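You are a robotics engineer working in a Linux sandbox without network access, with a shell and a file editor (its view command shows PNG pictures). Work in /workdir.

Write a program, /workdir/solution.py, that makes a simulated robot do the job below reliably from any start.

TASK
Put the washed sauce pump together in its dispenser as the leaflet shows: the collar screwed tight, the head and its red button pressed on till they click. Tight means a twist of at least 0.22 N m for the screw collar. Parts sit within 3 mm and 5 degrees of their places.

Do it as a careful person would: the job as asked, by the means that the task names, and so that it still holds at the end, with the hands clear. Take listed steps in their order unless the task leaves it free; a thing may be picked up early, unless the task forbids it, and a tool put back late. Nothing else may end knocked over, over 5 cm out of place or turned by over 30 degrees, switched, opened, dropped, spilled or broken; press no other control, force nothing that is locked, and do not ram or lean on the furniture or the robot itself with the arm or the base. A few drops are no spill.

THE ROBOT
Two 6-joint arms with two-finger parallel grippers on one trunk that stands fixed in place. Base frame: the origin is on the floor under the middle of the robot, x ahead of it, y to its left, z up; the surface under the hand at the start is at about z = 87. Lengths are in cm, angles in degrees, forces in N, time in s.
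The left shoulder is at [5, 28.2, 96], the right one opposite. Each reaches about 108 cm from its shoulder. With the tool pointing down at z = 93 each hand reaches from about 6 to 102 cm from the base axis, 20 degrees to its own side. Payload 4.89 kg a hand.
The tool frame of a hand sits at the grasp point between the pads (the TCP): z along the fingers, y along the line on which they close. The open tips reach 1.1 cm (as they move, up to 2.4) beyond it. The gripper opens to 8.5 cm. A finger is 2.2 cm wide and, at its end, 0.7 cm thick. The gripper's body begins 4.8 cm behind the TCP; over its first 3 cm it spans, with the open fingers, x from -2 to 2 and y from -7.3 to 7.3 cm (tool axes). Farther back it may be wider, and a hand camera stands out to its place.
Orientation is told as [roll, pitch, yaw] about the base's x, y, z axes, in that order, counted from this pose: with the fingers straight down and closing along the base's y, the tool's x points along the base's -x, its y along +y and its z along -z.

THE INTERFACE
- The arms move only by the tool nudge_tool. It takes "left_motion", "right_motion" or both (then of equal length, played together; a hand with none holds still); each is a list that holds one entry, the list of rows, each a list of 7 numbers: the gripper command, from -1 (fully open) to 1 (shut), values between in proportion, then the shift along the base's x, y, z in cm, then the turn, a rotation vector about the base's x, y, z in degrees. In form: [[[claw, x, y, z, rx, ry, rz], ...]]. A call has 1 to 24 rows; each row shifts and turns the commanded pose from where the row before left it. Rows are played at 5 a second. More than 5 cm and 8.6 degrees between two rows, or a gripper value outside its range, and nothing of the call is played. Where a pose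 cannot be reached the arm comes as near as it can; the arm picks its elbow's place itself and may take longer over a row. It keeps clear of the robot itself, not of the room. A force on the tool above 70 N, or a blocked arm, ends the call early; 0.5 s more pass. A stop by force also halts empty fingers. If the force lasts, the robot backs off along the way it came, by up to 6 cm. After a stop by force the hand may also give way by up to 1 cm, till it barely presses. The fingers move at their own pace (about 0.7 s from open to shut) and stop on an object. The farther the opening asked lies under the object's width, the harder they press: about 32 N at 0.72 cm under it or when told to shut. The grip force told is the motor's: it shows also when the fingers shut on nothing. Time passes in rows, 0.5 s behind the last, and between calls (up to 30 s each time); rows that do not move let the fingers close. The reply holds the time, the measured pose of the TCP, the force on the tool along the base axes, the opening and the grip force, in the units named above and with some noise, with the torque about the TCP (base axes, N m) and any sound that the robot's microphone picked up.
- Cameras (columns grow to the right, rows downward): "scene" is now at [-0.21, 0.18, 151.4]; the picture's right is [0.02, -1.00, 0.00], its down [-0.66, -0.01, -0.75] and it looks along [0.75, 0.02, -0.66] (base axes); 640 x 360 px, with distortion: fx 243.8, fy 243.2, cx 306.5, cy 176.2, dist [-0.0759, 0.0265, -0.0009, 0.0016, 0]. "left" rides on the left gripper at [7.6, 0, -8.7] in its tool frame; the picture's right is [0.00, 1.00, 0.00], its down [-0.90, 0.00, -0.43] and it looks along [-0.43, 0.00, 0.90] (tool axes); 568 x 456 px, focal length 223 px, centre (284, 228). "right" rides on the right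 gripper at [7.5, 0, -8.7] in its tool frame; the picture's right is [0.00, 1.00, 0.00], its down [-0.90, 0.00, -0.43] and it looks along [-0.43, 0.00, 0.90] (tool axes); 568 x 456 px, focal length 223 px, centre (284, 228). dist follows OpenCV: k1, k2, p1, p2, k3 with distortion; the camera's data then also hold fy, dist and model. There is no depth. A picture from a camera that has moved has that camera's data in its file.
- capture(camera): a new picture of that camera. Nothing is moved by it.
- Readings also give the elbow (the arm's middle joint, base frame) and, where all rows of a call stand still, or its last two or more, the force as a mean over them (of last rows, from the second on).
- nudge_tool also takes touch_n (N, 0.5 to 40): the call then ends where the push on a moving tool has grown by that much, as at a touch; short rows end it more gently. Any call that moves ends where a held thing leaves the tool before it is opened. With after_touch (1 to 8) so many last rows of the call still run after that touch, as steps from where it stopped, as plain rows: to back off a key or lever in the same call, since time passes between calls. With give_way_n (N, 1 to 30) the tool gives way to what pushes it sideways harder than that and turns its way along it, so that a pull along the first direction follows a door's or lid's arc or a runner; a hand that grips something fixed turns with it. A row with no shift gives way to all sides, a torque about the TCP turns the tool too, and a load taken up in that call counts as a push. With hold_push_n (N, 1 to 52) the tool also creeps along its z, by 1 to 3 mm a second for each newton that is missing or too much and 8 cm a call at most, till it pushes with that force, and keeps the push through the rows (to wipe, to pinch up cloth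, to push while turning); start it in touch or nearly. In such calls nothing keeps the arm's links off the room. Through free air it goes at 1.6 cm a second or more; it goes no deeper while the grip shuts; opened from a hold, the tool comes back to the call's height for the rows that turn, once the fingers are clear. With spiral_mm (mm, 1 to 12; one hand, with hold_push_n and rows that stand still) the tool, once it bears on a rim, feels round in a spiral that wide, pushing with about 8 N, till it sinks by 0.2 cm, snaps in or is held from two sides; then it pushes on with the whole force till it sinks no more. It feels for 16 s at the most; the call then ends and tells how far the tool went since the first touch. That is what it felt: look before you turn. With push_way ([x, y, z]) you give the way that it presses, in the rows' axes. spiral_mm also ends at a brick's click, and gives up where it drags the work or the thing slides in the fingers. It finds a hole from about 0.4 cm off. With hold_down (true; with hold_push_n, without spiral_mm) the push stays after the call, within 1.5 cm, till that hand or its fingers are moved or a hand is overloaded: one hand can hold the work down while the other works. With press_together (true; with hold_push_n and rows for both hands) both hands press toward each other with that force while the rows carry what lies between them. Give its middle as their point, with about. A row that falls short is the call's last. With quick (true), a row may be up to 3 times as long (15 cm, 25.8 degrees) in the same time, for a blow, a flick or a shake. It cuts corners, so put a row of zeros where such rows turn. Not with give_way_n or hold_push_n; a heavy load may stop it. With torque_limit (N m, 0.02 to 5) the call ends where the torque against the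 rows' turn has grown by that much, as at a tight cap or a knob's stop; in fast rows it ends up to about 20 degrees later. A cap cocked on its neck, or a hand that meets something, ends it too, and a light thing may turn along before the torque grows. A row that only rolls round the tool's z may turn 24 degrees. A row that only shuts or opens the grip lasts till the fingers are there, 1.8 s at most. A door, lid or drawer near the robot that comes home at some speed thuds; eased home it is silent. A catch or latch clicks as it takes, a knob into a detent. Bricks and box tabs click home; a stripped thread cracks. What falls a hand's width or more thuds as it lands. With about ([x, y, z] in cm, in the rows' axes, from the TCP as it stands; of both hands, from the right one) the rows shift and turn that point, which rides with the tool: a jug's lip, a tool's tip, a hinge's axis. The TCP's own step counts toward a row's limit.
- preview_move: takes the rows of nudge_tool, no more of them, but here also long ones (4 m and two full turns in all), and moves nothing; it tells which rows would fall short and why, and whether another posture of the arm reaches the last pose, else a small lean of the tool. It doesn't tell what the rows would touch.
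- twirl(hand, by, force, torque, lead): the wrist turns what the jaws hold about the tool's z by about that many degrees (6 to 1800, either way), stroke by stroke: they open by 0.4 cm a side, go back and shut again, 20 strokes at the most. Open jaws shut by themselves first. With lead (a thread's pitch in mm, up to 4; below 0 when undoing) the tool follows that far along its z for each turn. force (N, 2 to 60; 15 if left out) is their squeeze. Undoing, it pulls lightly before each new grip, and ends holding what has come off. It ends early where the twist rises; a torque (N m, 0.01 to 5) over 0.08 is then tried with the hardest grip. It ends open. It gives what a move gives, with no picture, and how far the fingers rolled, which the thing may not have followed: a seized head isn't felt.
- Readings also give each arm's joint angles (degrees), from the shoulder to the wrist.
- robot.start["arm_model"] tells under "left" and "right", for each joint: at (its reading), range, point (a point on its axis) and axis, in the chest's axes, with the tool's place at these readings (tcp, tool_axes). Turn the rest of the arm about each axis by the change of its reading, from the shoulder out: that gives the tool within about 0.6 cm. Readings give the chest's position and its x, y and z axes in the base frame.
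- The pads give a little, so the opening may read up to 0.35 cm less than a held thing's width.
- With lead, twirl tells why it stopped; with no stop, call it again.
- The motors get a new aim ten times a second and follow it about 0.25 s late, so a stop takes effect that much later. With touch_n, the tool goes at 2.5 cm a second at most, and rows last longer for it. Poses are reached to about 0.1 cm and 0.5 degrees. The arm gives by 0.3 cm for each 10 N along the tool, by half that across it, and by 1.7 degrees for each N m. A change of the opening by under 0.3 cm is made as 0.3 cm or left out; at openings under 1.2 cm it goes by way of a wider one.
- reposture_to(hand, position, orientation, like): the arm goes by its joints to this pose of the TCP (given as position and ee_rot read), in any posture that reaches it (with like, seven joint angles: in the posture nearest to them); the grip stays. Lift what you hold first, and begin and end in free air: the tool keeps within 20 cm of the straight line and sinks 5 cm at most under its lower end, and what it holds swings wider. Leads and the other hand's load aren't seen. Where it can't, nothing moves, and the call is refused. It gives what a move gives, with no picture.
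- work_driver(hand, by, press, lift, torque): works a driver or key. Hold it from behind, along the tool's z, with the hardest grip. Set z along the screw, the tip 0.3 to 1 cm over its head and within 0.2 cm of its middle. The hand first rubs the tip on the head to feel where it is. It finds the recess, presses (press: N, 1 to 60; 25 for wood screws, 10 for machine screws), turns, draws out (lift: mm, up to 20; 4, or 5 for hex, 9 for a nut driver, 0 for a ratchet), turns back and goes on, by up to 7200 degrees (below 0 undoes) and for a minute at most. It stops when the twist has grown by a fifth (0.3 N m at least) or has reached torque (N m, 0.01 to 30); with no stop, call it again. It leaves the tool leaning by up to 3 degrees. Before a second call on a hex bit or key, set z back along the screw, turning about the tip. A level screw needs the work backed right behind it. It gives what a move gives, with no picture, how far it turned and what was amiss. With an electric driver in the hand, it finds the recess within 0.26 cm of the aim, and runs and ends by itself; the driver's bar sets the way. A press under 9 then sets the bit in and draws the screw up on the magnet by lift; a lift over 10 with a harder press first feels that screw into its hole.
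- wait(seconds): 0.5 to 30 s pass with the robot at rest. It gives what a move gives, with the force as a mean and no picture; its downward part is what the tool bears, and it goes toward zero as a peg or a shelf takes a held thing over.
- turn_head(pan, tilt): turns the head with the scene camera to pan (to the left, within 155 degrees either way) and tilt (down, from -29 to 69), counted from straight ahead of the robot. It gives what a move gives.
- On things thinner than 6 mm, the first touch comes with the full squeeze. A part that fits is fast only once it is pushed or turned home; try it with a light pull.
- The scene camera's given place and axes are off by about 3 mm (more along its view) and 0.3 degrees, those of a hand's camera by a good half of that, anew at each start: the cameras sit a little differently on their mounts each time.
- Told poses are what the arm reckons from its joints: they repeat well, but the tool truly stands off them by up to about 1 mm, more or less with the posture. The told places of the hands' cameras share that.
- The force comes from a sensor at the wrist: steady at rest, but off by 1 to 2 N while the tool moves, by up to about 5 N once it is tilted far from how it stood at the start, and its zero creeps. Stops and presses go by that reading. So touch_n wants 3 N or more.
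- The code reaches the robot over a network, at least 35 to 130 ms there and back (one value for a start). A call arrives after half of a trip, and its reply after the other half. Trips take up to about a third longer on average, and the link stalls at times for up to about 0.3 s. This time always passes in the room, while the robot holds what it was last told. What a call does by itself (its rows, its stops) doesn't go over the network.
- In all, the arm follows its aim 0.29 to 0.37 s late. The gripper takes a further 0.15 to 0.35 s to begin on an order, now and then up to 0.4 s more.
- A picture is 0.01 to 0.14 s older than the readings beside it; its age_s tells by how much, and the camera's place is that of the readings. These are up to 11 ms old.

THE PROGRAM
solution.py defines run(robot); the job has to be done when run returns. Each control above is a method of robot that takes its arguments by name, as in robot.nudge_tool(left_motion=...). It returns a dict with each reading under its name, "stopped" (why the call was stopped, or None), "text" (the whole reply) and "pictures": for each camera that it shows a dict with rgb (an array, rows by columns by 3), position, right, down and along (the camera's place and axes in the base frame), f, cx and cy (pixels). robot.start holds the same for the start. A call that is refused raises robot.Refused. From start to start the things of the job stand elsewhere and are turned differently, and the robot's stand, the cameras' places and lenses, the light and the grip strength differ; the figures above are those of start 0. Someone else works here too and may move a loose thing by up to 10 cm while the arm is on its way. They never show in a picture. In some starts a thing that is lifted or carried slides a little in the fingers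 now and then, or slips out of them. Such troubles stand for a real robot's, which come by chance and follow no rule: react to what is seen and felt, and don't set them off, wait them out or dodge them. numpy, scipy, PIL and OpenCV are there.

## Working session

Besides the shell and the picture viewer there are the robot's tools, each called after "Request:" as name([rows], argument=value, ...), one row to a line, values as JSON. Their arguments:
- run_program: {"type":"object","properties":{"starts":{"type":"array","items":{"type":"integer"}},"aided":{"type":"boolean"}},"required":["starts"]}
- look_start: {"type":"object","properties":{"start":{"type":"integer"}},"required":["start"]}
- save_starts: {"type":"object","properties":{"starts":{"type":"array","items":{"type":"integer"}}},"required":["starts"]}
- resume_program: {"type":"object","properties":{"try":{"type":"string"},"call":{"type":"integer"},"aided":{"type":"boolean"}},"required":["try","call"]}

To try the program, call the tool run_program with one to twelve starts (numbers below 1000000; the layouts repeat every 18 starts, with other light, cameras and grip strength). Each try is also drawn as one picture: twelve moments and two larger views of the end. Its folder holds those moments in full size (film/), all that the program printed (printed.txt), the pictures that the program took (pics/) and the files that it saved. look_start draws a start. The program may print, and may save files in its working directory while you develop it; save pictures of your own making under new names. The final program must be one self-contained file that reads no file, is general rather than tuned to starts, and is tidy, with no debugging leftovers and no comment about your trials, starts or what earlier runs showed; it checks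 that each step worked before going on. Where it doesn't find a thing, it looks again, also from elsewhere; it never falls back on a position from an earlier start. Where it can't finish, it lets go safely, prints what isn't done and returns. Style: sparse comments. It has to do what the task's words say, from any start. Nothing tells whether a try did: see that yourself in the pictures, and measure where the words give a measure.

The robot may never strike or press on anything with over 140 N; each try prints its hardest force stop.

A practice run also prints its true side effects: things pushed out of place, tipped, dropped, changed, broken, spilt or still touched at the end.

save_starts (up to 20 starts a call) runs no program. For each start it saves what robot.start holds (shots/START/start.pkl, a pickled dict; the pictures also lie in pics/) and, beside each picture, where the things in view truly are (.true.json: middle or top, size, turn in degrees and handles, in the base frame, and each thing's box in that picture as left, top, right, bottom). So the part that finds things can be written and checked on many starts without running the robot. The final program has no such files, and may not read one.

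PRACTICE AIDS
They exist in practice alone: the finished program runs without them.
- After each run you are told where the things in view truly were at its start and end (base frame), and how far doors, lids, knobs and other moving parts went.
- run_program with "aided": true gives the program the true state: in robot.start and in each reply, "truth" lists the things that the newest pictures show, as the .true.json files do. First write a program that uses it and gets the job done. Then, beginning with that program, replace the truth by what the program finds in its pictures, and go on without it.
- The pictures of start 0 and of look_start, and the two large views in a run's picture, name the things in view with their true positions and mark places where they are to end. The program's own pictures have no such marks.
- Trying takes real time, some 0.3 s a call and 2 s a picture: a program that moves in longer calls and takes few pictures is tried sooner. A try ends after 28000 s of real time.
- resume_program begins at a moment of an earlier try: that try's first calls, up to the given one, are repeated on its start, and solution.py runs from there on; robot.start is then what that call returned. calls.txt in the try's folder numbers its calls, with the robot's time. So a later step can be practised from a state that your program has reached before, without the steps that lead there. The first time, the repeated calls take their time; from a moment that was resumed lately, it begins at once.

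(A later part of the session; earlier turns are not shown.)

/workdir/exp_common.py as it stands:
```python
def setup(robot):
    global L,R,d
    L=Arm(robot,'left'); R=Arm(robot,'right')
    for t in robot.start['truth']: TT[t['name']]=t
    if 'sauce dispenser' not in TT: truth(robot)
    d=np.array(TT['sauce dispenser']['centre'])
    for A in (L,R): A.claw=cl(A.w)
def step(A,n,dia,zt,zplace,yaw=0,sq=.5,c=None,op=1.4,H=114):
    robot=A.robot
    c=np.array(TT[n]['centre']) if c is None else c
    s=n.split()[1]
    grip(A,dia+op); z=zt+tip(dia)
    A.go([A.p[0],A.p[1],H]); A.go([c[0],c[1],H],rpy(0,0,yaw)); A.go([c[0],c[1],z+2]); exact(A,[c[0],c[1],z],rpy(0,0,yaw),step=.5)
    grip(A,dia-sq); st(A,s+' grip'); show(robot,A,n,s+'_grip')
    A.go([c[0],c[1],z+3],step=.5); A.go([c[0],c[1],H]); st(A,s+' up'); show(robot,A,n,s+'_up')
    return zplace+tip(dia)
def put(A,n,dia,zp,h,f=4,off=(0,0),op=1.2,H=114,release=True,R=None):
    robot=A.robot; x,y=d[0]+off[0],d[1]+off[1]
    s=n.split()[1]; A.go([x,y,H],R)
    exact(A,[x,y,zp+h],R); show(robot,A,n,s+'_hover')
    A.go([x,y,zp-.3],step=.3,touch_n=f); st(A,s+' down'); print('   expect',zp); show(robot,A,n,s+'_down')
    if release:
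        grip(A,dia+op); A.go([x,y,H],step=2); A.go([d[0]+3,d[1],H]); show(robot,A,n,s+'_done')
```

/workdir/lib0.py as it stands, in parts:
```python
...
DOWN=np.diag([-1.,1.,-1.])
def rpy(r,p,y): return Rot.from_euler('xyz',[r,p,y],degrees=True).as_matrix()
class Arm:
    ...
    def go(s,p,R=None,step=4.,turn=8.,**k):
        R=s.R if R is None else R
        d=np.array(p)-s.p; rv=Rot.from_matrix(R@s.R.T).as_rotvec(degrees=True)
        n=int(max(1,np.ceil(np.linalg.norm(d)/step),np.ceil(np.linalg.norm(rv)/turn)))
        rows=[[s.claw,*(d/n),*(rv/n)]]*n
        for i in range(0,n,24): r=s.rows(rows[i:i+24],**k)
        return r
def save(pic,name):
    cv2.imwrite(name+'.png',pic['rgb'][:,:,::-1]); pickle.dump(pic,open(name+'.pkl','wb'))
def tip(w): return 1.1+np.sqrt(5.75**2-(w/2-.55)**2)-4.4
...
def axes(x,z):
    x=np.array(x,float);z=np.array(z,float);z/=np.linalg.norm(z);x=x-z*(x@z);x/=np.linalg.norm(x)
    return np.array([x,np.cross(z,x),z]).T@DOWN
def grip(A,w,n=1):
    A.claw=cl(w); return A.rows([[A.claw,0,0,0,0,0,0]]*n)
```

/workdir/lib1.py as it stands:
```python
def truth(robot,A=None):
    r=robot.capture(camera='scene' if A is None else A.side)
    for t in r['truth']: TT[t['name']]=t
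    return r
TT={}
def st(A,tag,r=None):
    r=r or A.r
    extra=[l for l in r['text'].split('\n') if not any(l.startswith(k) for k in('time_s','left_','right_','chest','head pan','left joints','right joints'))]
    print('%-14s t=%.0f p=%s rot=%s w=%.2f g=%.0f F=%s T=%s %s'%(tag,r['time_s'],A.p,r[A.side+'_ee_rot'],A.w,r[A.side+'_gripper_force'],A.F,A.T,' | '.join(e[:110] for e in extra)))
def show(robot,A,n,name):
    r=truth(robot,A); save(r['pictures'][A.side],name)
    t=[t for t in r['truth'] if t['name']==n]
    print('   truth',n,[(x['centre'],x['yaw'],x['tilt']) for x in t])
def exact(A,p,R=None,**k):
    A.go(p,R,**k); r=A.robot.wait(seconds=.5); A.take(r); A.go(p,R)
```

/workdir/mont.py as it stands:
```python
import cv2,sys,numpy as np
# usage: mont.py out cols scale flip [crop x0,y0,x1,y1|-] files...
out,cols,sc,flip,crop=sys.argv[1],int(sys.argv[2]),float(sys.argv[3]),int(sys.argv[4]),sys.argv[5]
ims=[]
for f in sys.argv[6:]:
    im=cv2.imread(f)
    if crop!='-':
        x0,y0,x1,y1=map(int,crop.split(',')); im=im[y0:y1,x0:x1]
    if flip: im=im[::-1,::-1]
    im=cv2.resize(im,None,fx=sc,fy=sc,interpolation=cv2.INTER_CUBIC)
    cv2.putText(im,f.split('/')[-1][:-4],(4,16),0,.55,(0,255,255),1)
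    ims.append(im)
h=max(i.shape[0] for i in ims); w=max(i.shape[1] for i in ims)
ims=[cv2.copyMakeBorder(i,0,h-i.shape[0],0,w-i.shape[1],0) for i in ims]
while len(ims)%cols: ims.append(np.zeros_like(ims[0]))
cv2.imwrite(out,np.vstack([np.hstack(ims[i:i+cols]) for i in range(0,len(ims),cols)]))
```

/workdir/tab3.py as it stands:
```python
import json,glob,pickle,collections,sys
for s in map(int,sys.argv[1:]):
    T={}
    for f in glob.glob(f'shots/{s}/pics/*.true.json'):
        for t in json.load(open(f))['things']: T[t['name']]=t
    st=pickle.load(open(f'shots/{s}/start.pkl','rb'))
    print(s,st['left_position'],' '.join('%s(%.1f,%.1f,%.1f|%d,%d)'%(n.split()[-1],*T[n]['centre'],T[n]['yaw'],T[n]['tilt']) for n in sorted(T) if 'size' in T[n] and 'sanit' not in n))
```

```bash
cd /workdir; R=runs/012_start9; head -48 $R/printed.txt | sed 's/rot=\[[^]]*\]//; s/stopped in.*//' | cut -c1-190; python3 mont.py v/b.png 4 2 1 170,130,400,360 $R/{ring_up,ring_hover,ring_done,head_grip,hh,hd,bh,bd}.png
```

```text
     [('screw collar', [56.0, 4.5, 100.0], -174.0, 0)]
ring grip      t=281 p=[ 62.48 -29.19  89.73]  w=2.43 g=22 F=[ 0.  -0.2  0.6] T=[0.04 0.02 0.02] 
   truth portion ring [([62.6, -29.2, 87.6], -136.0, 0)]
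ring up        t=284 p=[ 62.49 -29.17 113.95]  w=2.43 g=22 F=[-0.6 -0.3  0.5] T=[ 0.04 -0.08  0.02] 
   truth portion ring [([62.6, -29.2, 111.9], -136.0, 0)]
   truth portion ring [([56.1, 4.5, 108.4], -136.0, 0)]
ring down      t=295 p=[ 55.98   4.54 105.  ]  w=2.43 g=22 F=[-0.4 -0.2  1.1] T=[ 0.07 -0.05  0.01] 
   expect 105.00723225390381
   truth portion ring [([56.1, 4.5, 102.9], -136.0, 0)]
   truth portion ring [([56.1, 4.5, 102.9], -136.0, 0)]
{'name': 'pump head', 'centre': [47.9, -10.9, 89.3], 'size': [8.7, 3.4, 3.1], 'yaw': 84.0, 'tilt': 0, 'foot_top_z': [87.8, 90.9]} [ 47.62299957 -13.53548302  89.3       ]
head grip      t=311 p=[ 47.63 -13.54  90.78]  w=3.39 g=36 F=[-0.2 -0.4  0.6] T=[ 0.05 -0.02  0.02] 
   truth pump head [([47.9, -10.9, 89.4], 84.0, 1)]
head up        t=315 p=[ 47.66 -13.55 116.04]  w=3.39 g=37 F=[-0.3 -0.2  0.1] T=[ 0.04 -0.06  0.02] 
   truth pump head [([47.9, -10.9, 114.6], 84.0, 1)]
   truth pump head [([56.0, 1.9, 109.2], -90.0, 1)]
touch          t=325 p=[ 56.02   4.53 109.97]  w=3.39 g=37 F=[-0.1  0.1  0.9] T=[-0.02 -0.03  0.01] 
p0             t=327 p=[ 56.02   4.53 109.94]  w=3.39 g=37 F=[0.  0.2 2.7] T=[-0.03 -0.03  0.01] 
     [('pump head', [56.0, 1.9, 108.5], -90.0, 1), ('pump plunger', [56.0, 4.6, 102.5], -91.0, 1)]
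p1             t=328 p=[ 56.04   4.52 109.81]  w=3.39 g=36 F=[0.2 0.1 5.2] T=[-0.01  0.02  0.01] 
p2             t=329 p=[ 56.04   4.53 109.78]  w=3.39 g=37 F=[0.1 0.1 6.6] T=[-0.03  0.01  0.02] 
p3             t=331 p=[ 56.06   4.56 109.75]  w=3.39 g=37 F=[-0.1 -0.1  8. ] T=[ 0.02 -0.01  0.02] 
     [('pump head', [56.1, 1.9, 108.3], -90.0, 1), ('pump plunger', [56.0, 4.6, 102.5], -91.0, 0)]
p4             t=332 p=[ 56.04   4.57 109.52]  w=3.39 g=37 F=[-0.1 -0.5  7.6] T=[ 0.07 -0.04  0.01] 
p5             t=333 p=[ 56.04   4.57 109.47]  w=3.39 g=36 F=[-0.4 -0.3  9.9] T=[ 0.02 -0.04  0.01] 
p6             t=335 p=[ 56.     4.58 109.41]  w=3.39 g=37 F=[-1.  -0.1 10.6] T=[-0.01 -0.15  0.02] 
     [('pump head', [56.0, 1.9, 108.0], -90.0, 1), ('pump plunger', [56.0, 4.6, 102.5], -91.0, 1)]
p7             t=336 p=[ 56.02   4.58 109.37]  w=3.39 g=37 F=[-0.8 -0.3 13.9] T=[ 0.   -0.11  0.02] 
p8             t=337 p=[ 56.04   4.56 109.37]  w=3.39 g=37 F=[-0.8 -0.5 16. ] T=[ 0.01 -0.08  0.03] 
p9             t=339 p=[ 56.07   4.56 109.33]  w=3.39 g=37 F=[-1.2 -0.3 17.9] T=[-0.03 -0.12  0.03] 
     [('pump head', [56.1, 1.9, 107.9], -90.0, 1), ('pump plunger', [56.1, 4.6, 102.4], -91.0, 0)]
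p10            t=340 p=[ 56.04   4.59 109.28]  w=3.39 g=37 F=[-1.  -0.4 20. ] T=[-0.04 -0.1   0.01] 
p11            t=341 p=[ 56.06   4.58 108.89]  w=3.39 g=37 F=[-0.6 -0.5 15.7] T=[ 0.03 -0.06  0.03] heard: snap
p12            t=343 p=[ 55.98   4.59 108.88]  w=3.39 g=37 F=[-0.4 -0.6 18.6] T=[ 0.01 -0.08  0.03] 
     [('pump head', [56.0, 2.0, 107.5], -90.0, 0), ('pump plunger', [56.0, 4.6, 102.4], -91.0, 0)]
p13            t=344 p=[ 56.01   4.6  108.88]  w=3.39 g=37 F=[-1.  -0.8 20.7] T=[ 0.02 -0.03  0.03] 
p14            t=345 p=[ 56.05   4.62 108.69]  w=3.39 g=36 F=[-1.4 -0.9 22. ] T=[ 0.03 -0.05  0.03] 
p15            t=346 p=[ 56.     4.58 108.57]  w=3.39 g=37 F=[-0.5 -0.5 21.5] T=[0.04 0.   0.01] 
     [('pump head', [56.0, 1.9, 107.4], -90.0, 0), ('pump plunger', [56.0, 4.6, 102.4], -91.0, 0)]
p16            t=348 p=[ 56.03   4.6  108.42]  w=3.39 g=37 F=[-0.2 -0.2 21.8] T=[0.01 0.05 0.03] 
p17            t=349 p=[ 56.04   4.6  108.27]  w=3.39 g=37 F=[-0.6 -0.4 22. ] T=[0.   0.05 0.02] 
p18            t=350 p=[ 56.07   4.53 108.14]  w=3.39 g=36 F=[-0.7 -0.3 22.3] T=[0.06 0.01 0.02] 
     [('pump head', [56.1, 1.9, 107.4], -90.0, 0), ('pump plunger', [56.1, 4.6, 102.4], -91.0, 0)]
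p19            t=352 p=[ 56.02   4.59 107.91]  w=3.39 g=36 F=[-0.7 -0.3 20.3] T=[ 0.05 -0.09  0.01] 
p20            t=353 p=[ 56.04   4.63 107.79]  w=3.39 g=37 F=[-0.9 -0.8 21. ] T=[ 0.03 -0.01  0.02] 
p21            t=354 p=[ 56.02   4.61 107.6 ]  w=3.36 g=36 F=[ 0.  -0.4 21. ] T=[0.06 0.01 0.03] 
     [('pump head', [56.0, 2.0, 107.5], -91.0, 0), ('pump plunger', [56.0, 4.6, 102.4], -92.0, 1)]
p22            t=356 p=[ 56.04   4.54 107.46]  w=3.36 g=36 F=[ 0.   0.2 21. ] T=[-0.03  0.03  0.03] 
```

View /workdir/v/b.png

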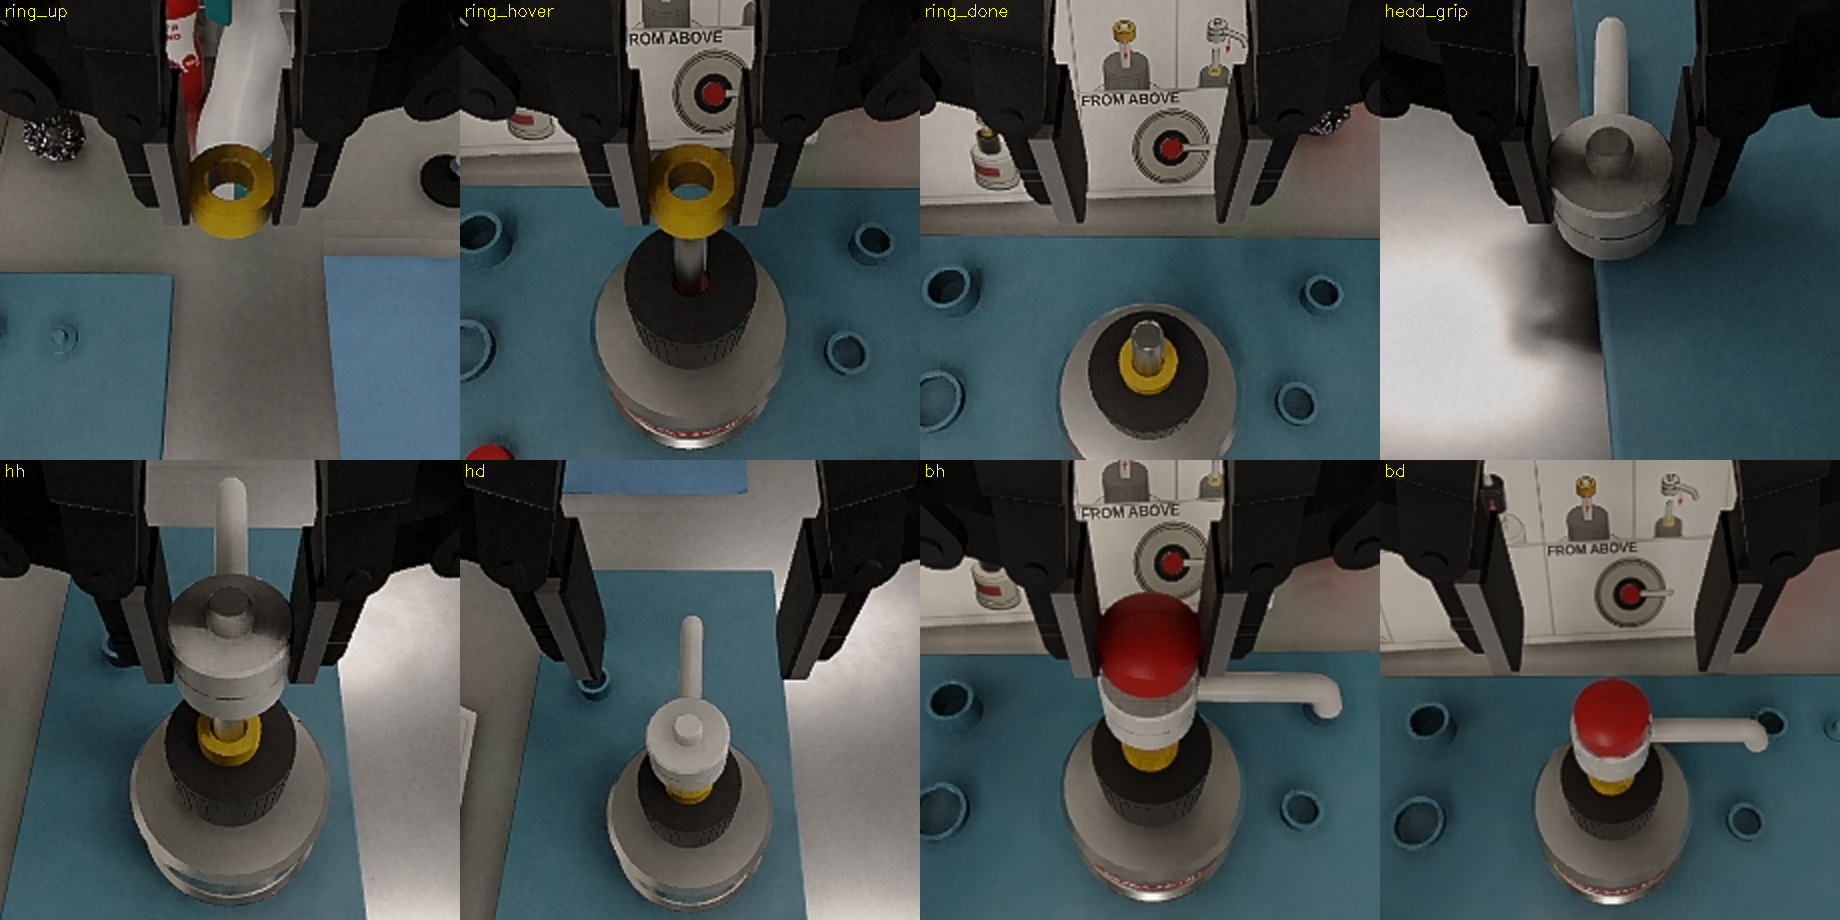

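View /workdir/runs/012_start9/film.png

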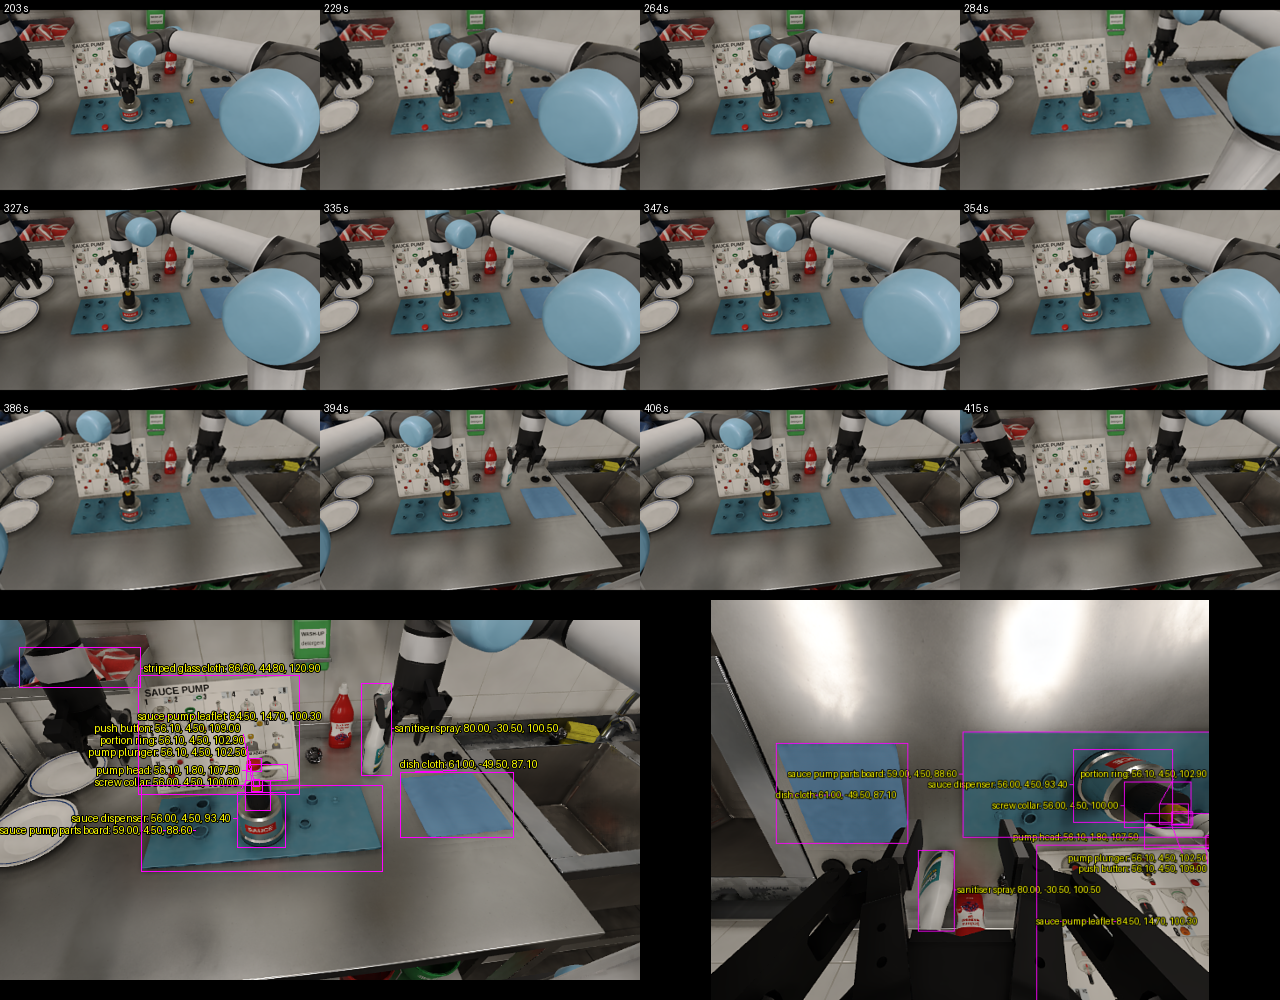

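```bash
cd /workdir; python3 -c "
import pickle,numpy as np,cv2
from lib0 import *
ims=[]
for s in range(8):
    st=pickle.load(open(f'shots/{s}/start.pkl','rb'))
    for h in ('left','right'):
        p=st['pictures'][h]; A=rpy(*st[h+'_ee_rot'])@DOWN
        C=np.array([p['right'],p['down'],p['along']]).T
        print(s,h,np.round(A.T@(p['position']-st[h+'_position']),2),np.round((A.T@C).T.ravel(),4),p['f'],p['cx'],p['cy'],p['rgb'].shape,st[h+'_gripper_width'])
        im=(255*(p['rgb'][240:400,150:420,::-1]/255.)**.55).astype('uint8').copy()
        cv2.line(im,(0,20),(270,20),(0,0,255),1); cv2.line(im,(50,0),(50,160),(0,0,255),1);cv2.line(im,(220,0),(220,160),(0,0,255),1)
        ims.append(cv2.resize(im,None,fx=1.7,fy=1.7))
cv2.imwrite('v/a.png',np.vstack([np.hstack(ims[i:i+4]) for i in range(0,16,4)]))
"
```

```text
0 left [ 7.52 -0.04 -8.79] [-2.000e-04  1.000e+00  1.800e-03 -9.032e-01  7.000e-04 -4.292e-01
 -4.292e-01 -1.600e-03  9.032e-01] 223.0 284.0 228.0 (456, 568, 3) 8.52
0 right [ 7.45  0.04 -8.62] [ 1.000e-04  1.000e+00  1.300e-03 -9.027e-01  6.000e-04 -4.301e-01
 -4.301e-01 -1.100e-03  9.027e-01] 223.0 284.0 228.0 (456, 568, 3) 8.52
1 left [ 7.51  0.04 -8.78] [-8.000e-04  1.000e+00 -5.000e-04 -9.025e-01 -9.000e-04 -4.307e-01
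 -4.307e-01  0.000e+00  9.025e-01] 223.0 284.0 228.0 (456, 568, 3) 8.53
1 right [ 7.55 -0.01 -8.66] [-6.000e-04  1.000e+00 -8.000e-04 -9.028e-01 -8.000e-04 -4.302e-01
 -4.302e-01  4.000e-04  9.028e-01] 223.0 284.0 228.0 (456, 568, 3) 8.53
2 left [ 7.57 -0.   -8.8 ] [-2.700e-03  1.000e+00  1.000e-04 -9.025e-01 -2.300e-03 -4.307e-01
 -4.307e-01 -1.300e-03  9.025e-01] 223.0 284.0 228.0 (456, 568, 3) 8.5
2 right [ 7.5  -0.07 -8.64] [-2.400e-03  1.000e+00  3.000e-04 -9.028e-01 -2.000e-03 -4.302e-01
 -4.302e-01 -1.300e-03  9.028e-01] 223.0 284.0 228.0 (456, 568, 3) 8.5
3 left [ 7.47  0.02 -8.82] [-6.000e-04  1.000e+00 -2.000e-04 -9.029e-01 -7.000e-04 -4.298e-01
 -4.298e-01  0.000e+00  9.029e-01] 223.0 284.0 228.0 (456, 568, 3) 8.52
3 right [ 7.51  0.04 -8.64] [ 8.000e-04  1.000e+00 -9.000e-04 -9.030e-01  4.000e-04 -4.296e-01
 -4.296e-01  1.200e-03  9.030e-01] 223.0 284.0 228.0 (456, 568, 3) 8.52
4 left [ 7.54 -0.02 -8.77] [-5.000e-04  1.000e+00  1.000e-03 -9.023e-01  1.000e-04 -4.311e-01
 -4.311e-01 -1.200e-03  9.022e-01] 223.0 284.0 228.0 (456, 568, 3) 8.52
4 right [ 7.48 -0.03 -8.67] [-3.000e-04  1.000e+00  3.000e-04 -9.022e-01 -1.000e-04 -4.311e-01
 -4.311e-01 -4.000e-04  9.022e-01] 223.0 284.0 228.0 (456, 568, 3) 8.52
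5 left [ 7.5   0.05 -8.79] [-6.000e-04  1.000e+00  2.000e-04 -9.025e-01 -5.000e-04 -4.309e-01
 -4.309e-01 -4.000e-04  9.025e-01] 223.0 284.0 228.0 (456, 568, 3) 8.53
5 right [ 7.57  0.04 -8.63] [-9.000e-04  1.000e+00  2.000e-04 -9.023e-01 -6.000e-04 -4.313e-01
 -4.313e-01 -6.000e-04  9.023e-01] 223.0 284.0 228.0 (456, 568, 3) 8.53
6 left [ 7.56  0.01 -8.81] [ 1.100e-03  1.000e+00  9.000e-04 -9.030e-01  1.500e-03 -4.298e-01
 -4.298e-01 -3.000e-04  9.030e-01] 223.0 284.0 228.0 (456, 568, 3) 8.52
6 right [ 7.5  -0.03 -8.63] [ 7.000e-04  1.000e+00  6.000e-04 -9.031e-01  9.000e-04 -4.295e-01
 -4.295e-01 -2.000e-04  9.031e-01] 223.0 284.0 228.0 (456, 568, 3) 8.52
7 left [ 7.5   0.04 -8.79] [-3.000e-04  1.000e+00 -5.000e-04 -9.027e-01 -5.000e-04 -4.305e-01
 -4.305e-01  4.000e-04  9.027e-01] 223.0 284.0 228.0 (456, 568, 3) 8.53
7 right [ 7.52 -0.02 -8.62] [-6.000e-04  1.000e+00 -3.000e-04 -9.028e-01 -7.000e-04 -4.301e-01
 -4.301e-01  1.000e-04  9.028e-01] 223.0 284.0 228.0 (456, 568, 3) 8.53
```

View /workdir/v/a.png

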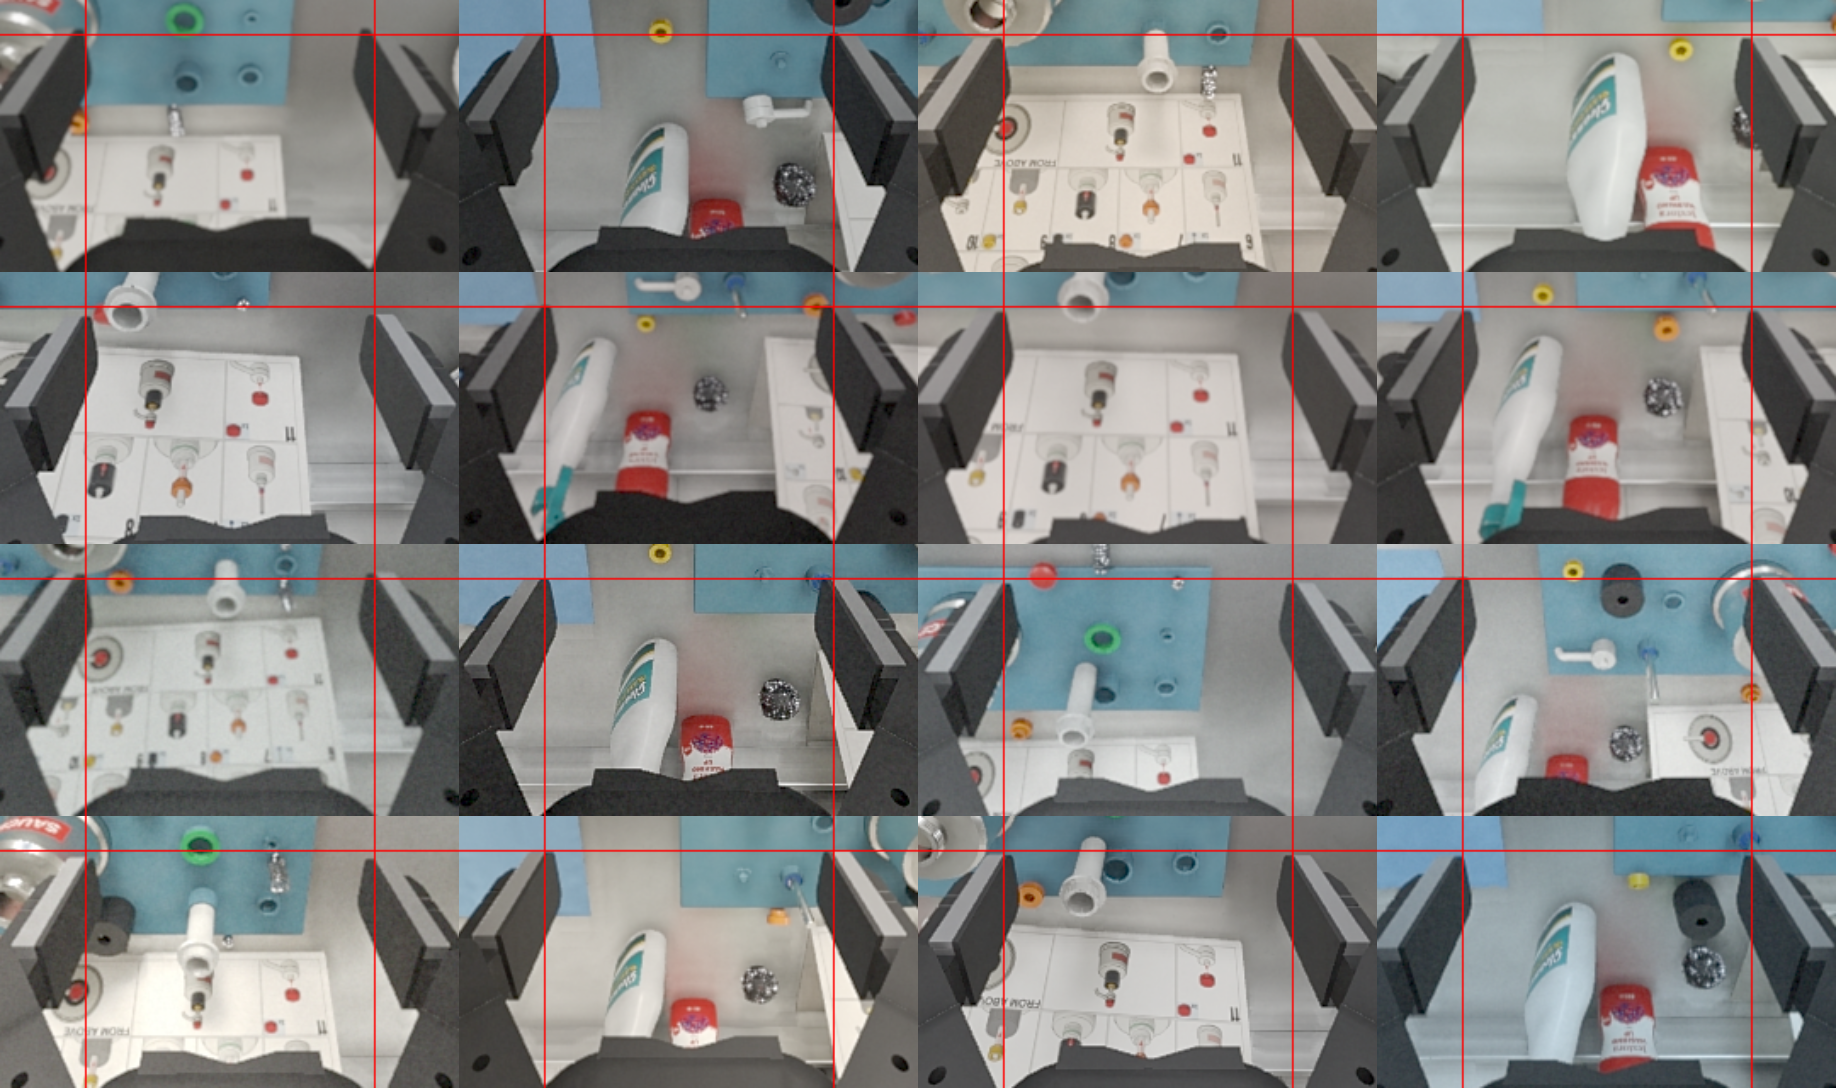

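```bash
cd /workdir; cat lib0.py lib1.py exp_common.py > solution.py; cat >> solution.py <<'E'
def run(robot):
    setup(robot)
    def shot(A,n):
        r=robot.capture(camera=A.side); save(r['pictures'][A.side],n); 
        pickle.dump({k:v for k,v in L.r.items() if k!='pictures'},open(n+'_r.pkl','wb'))
    R.go([45,-35,120],rpy(0,0,-90)); RO=axes([0,0,1],[0,1,0])
    R.go([42,-25,112],RO)
    S=np.array([42,5,116.])
    for n,dia,zt,dz,yaw in [('neck gasket',1.25,88.75,0,0),('push button',3.0,88.2,0,0),('portion ring',2.5,88.3,0,0),('return spring',2.1,91.3,1,0),('pump head',3.4,89.3,0,0)]:
        c=np.array(TT[n]['centre']); op=1.4; yy=-90
        if n=='pump head':
            a=np.radians(TT[n]['yaw']); c=c-2.65*np.array([np.cos(a),np.sin(a),0]); yaw=-TT[n]['yaw']; yy=-150
        if n=='neck gasket': c[1]+=1.575; op=.7
        s=n.split()[1]
        R.go([42,-45,112],RO)
        grip(L,dia+op)
        z=zt+tip(dia)
        L.go([c[0],c[1],108],rpy(0,0,-yaw)); L.go([c[0],c[1],z+2]); L.go([c[0],c[1],z],step=.5); shot(L,s+'_pre')
        r=grip(L,dia-.5); st(L,s)
        L.go([c[0],c[1],z+3],step=1); r=L.go([c[0],c[1],104]); st(L,s); L.go(S,rpy(0,0,-yaw))
        L.go(S,rpy(0,0,-90)); shot(L,s+'_own')
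        if n=='pump head': L.go(S,rpy(0,0,0))
        R.go(S+[0,-3.5,-2.4-dz-7.3],RO); shot(R,s+'_side')
        R.go(S+[0,-14,-2.4-6],RO);  L.go(S,rpy(0,0,-90))
        L.go(S,rpy(-75,0,0)@rpy(0,0,-90)); R.go(S+[0,-6-dz*1.7,-7.6-1-dz*.4],RO); shot(R,s+'_under')
        R.go([42,-45,112],RO)
        L.go(S,rpy(0,0,-90)); L.go(S,rpy(0,0,-yaw)); L.go([c[0],c[1],104],rpy(0,0,-yaw)); L.go([c[0],c[1],z+3]); r=L.go([c[0],c[1],z],step=.5,touch_n=5)
        grip(L,dia+op); L.go([c[0],c[1],108])
E
python3 tab3.py 17
```

```text
17 [54.11, 14.68, 114.64] bush(61.5,-11.5,88.8|-90,0) gasket(61.5,15.5,88.7|-90,0) ring(70.3,-29.3,88.4|-48,0) barrel(69.9,12.0,92.7|-123,0) head(52.9,-15.8,89.3|-87,0) plunger(70.0,-14.5,92.5|-90,0) button(58.2,9.6,88.5|-174,0) spring(52.5,26.7,90.0|-121,0) dispenser(61.0,-0.5,93.4|-90,0) leaflet(89.5,8.6,100.3|-87,0) board(64.0,-0.5,88.6|-90,0) collar(71.9,-2.4,90.1|-100,0) ball(68.9,20.1,88.6|99,0)
```

Request:
run_program(starts=[17], aided=true)

```text
start 17: the program ran to its end; ended at 227 s after 140 calls; force stops 1, the hardest at 70 N; side effects: none; picture: runs/013_start17/film.png
truly, at the start (base frame, cm): neck gasket middle [61.5, 15.5, 88.7], turned -90.0 degrees; pump barrel middle [69.9, 12.0, 92.7], turned -123.0 degrees; valve ball middle [68.9, 20.1, 88.6], turned 99.0 degrees; return spring middle [52.5, 26.7, 90.0], turned -121.0 degrees; pump plunger middle [70.0, -14.5, 92.5], turned -90.0 degrees; guide bush middle [61.5, -11.5, 88.8], turned -90.0 degrees; portion ring middle [70.3, -29.3, 88.4], turned -48.0 degrees; screw collar middle [71.9, -2.4, 90.1], turned -100.0 degrees; pump head middle [52.9, -15.8, 89.3], turned -87.0 degrees; push button middle [58.2, 9.6, 88.5], turned -174.0 degrees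; sauce dispenser middle [61.0, -0.5, 93.4], turned -90.0 degrees; sauce pump parts board middle [64.0, -0.5, 88.6], turned -90.0 degrees; sauce pump leaflet middle [89.5, 8.6, 100.3], turned -87.0 degrees; sanitiser spray trigger middle [81.8, -33.7, 109.5], turned to -0.0 degrees (shut 0.0, open 20.0)
truly, at the end (base frame, cm): neck gasket middle [61.7, 14.9, 88.7], turned -88.0 degrees; pump barrel middle [70.1, 11.4, 92.7], turned -123.0 degrees; valve ball middle [69.0, 19.7, 88.6], turned 98.0 degrees; return spring middle [52.7, 26.7, 90.0], turned -123.0 degrees; pump plunger middle [70.2, -15.1, 92.5], turned -90.0 degrees; guide bush middle [61.7, -12.1, 88.8], turned -90.0 degrees; portion ring middle [70.5, -29.8, 88.4], turned -48.0 degrees; screw collar middle [72.1, -2.9, 90.1], turned -100.0 degrees; pump head middle [53.0, -16.4, 89.3], turned -85.0 degrees; push button middle [58.4, 9.5, 88.5], turned -174.0 degrees; sauce dispenser middle [61.1, -1.1, 93.4], turned -89.0 degrees; sauce pump parts board middle [64.2, -1.1, 88.6], turned -90.0 degrees; sanitiser spray trigger middle [81.8, -33.7, 109.5], turned to -0.0 degrees (shut 0.0, open 20.0); dish cloth middle [66.0, -54.5, 87.1], its own corners [[54.1, -42.7, 87.4], [54.1, -66.4, 87.2], [77.9, -66.4, 87.1], [77.9, -42.6, 87.3]], 100% lying open; sanitiser spray middle [85.0, -35.5, 100.5], turned -30.0 degrees; steel scourer middle [90.0, -17.5, 89.1]
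truly, parts that move: sanitiser spray trigger turns from 0 (shut) to 20 (open) degrees: -0 at the start, -0 to -0 on the way, -0 at the end
gasket         t=16 p=[61.51 17.08 91.18] rot=[0.0, 0.0, 0.0] w=1.16 g=19 F=[-0.2 -0.7  0.6] T=[ 0.11 -0.03  0.01] 
gasket         t=18 p=[ 61.46  17.11 103.97] rot=[-0.1, -0.1, 0.0] w=0.72 g=0 F=[ 0.1 -0.7 -0.9] T=[ 0.1   0.01 -0.01] 
button         t=59 p=[58.26  9.52 91.25] rot=[-0.6, -0.4, 0.2] w=2.49 g=11 F=[ 0.2  1.6 15.1] T=[-0.2  -0.08 -0.08] stops so far: 1, the hardest at 70 N
button         t=61 p=[ 58.19   9.64 104.03] rot=[-0.1, 0.0, 0.3] w=2.52 g=0 F=[ 0.6 -0.6 -0.3] T=[ 0.1   0.08 -0.01] stops so far: 1, the hardest at 70 N
ring           t=103 p=[ 67.18 -20.26 102.5 ] rot=[-0.8, -0.8, 0.0] w=2.00 g=0 F=[ 0.5 -0.8  0. ] T=[0.11 0.08 0.  ] stops so far: 1, the hardest at 70 N
ring           t=104 p=[ 67.3  -21.04 101.79] rot=[-1.3, -1.3, 0.0] w=2.00 g=0 F=[ 0.4 -0.7 -0.2] T=[0.11 0.07 0.  ] left hand out of reach, approached as far as the arm can: row 1 (row 1: joint 3 at its end (1 is at the should | stops so far: 1, the hardest at 70 N
spring         t=149 p=[52.41 26.73 93.69] rot=[-0.2, 0.1, 0.0] w=2.03 g=18 F=[-0.4 -0.6  0.3] T=[ 0.09 -0.05  0.  ] stops so far: 1, the hardest at 70 N
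spring         t=151 p=[ 52.53  26.71 103.92] rot=[-0.2, 0.1, 0.0] w=2.03 g=18 F=[ 0.4 -0.3 -0.3] T=[ 0.03  0.06 -0.02] stops so far: 1, the hardest at 70 N
head           t=191 p=[ 52.81 -13.08  91.64] rot=[0.0, 0.0, -87.1] w=3.31 g=18 F=[ 0.5 -0.6  0.5] T=[0.08 0.07 0.  ] stops so far: 1, the hardest at 70 N
head           t=194 p=[ 52.8  -13.14 103.96] rot=[-0.1, 0.0, -87.1] w=3.31 g=18 F=[0.3 0.  0.1] T=[ 0.01  0.04 -0.02] stops so far: 1, the hardest at 70 N
```

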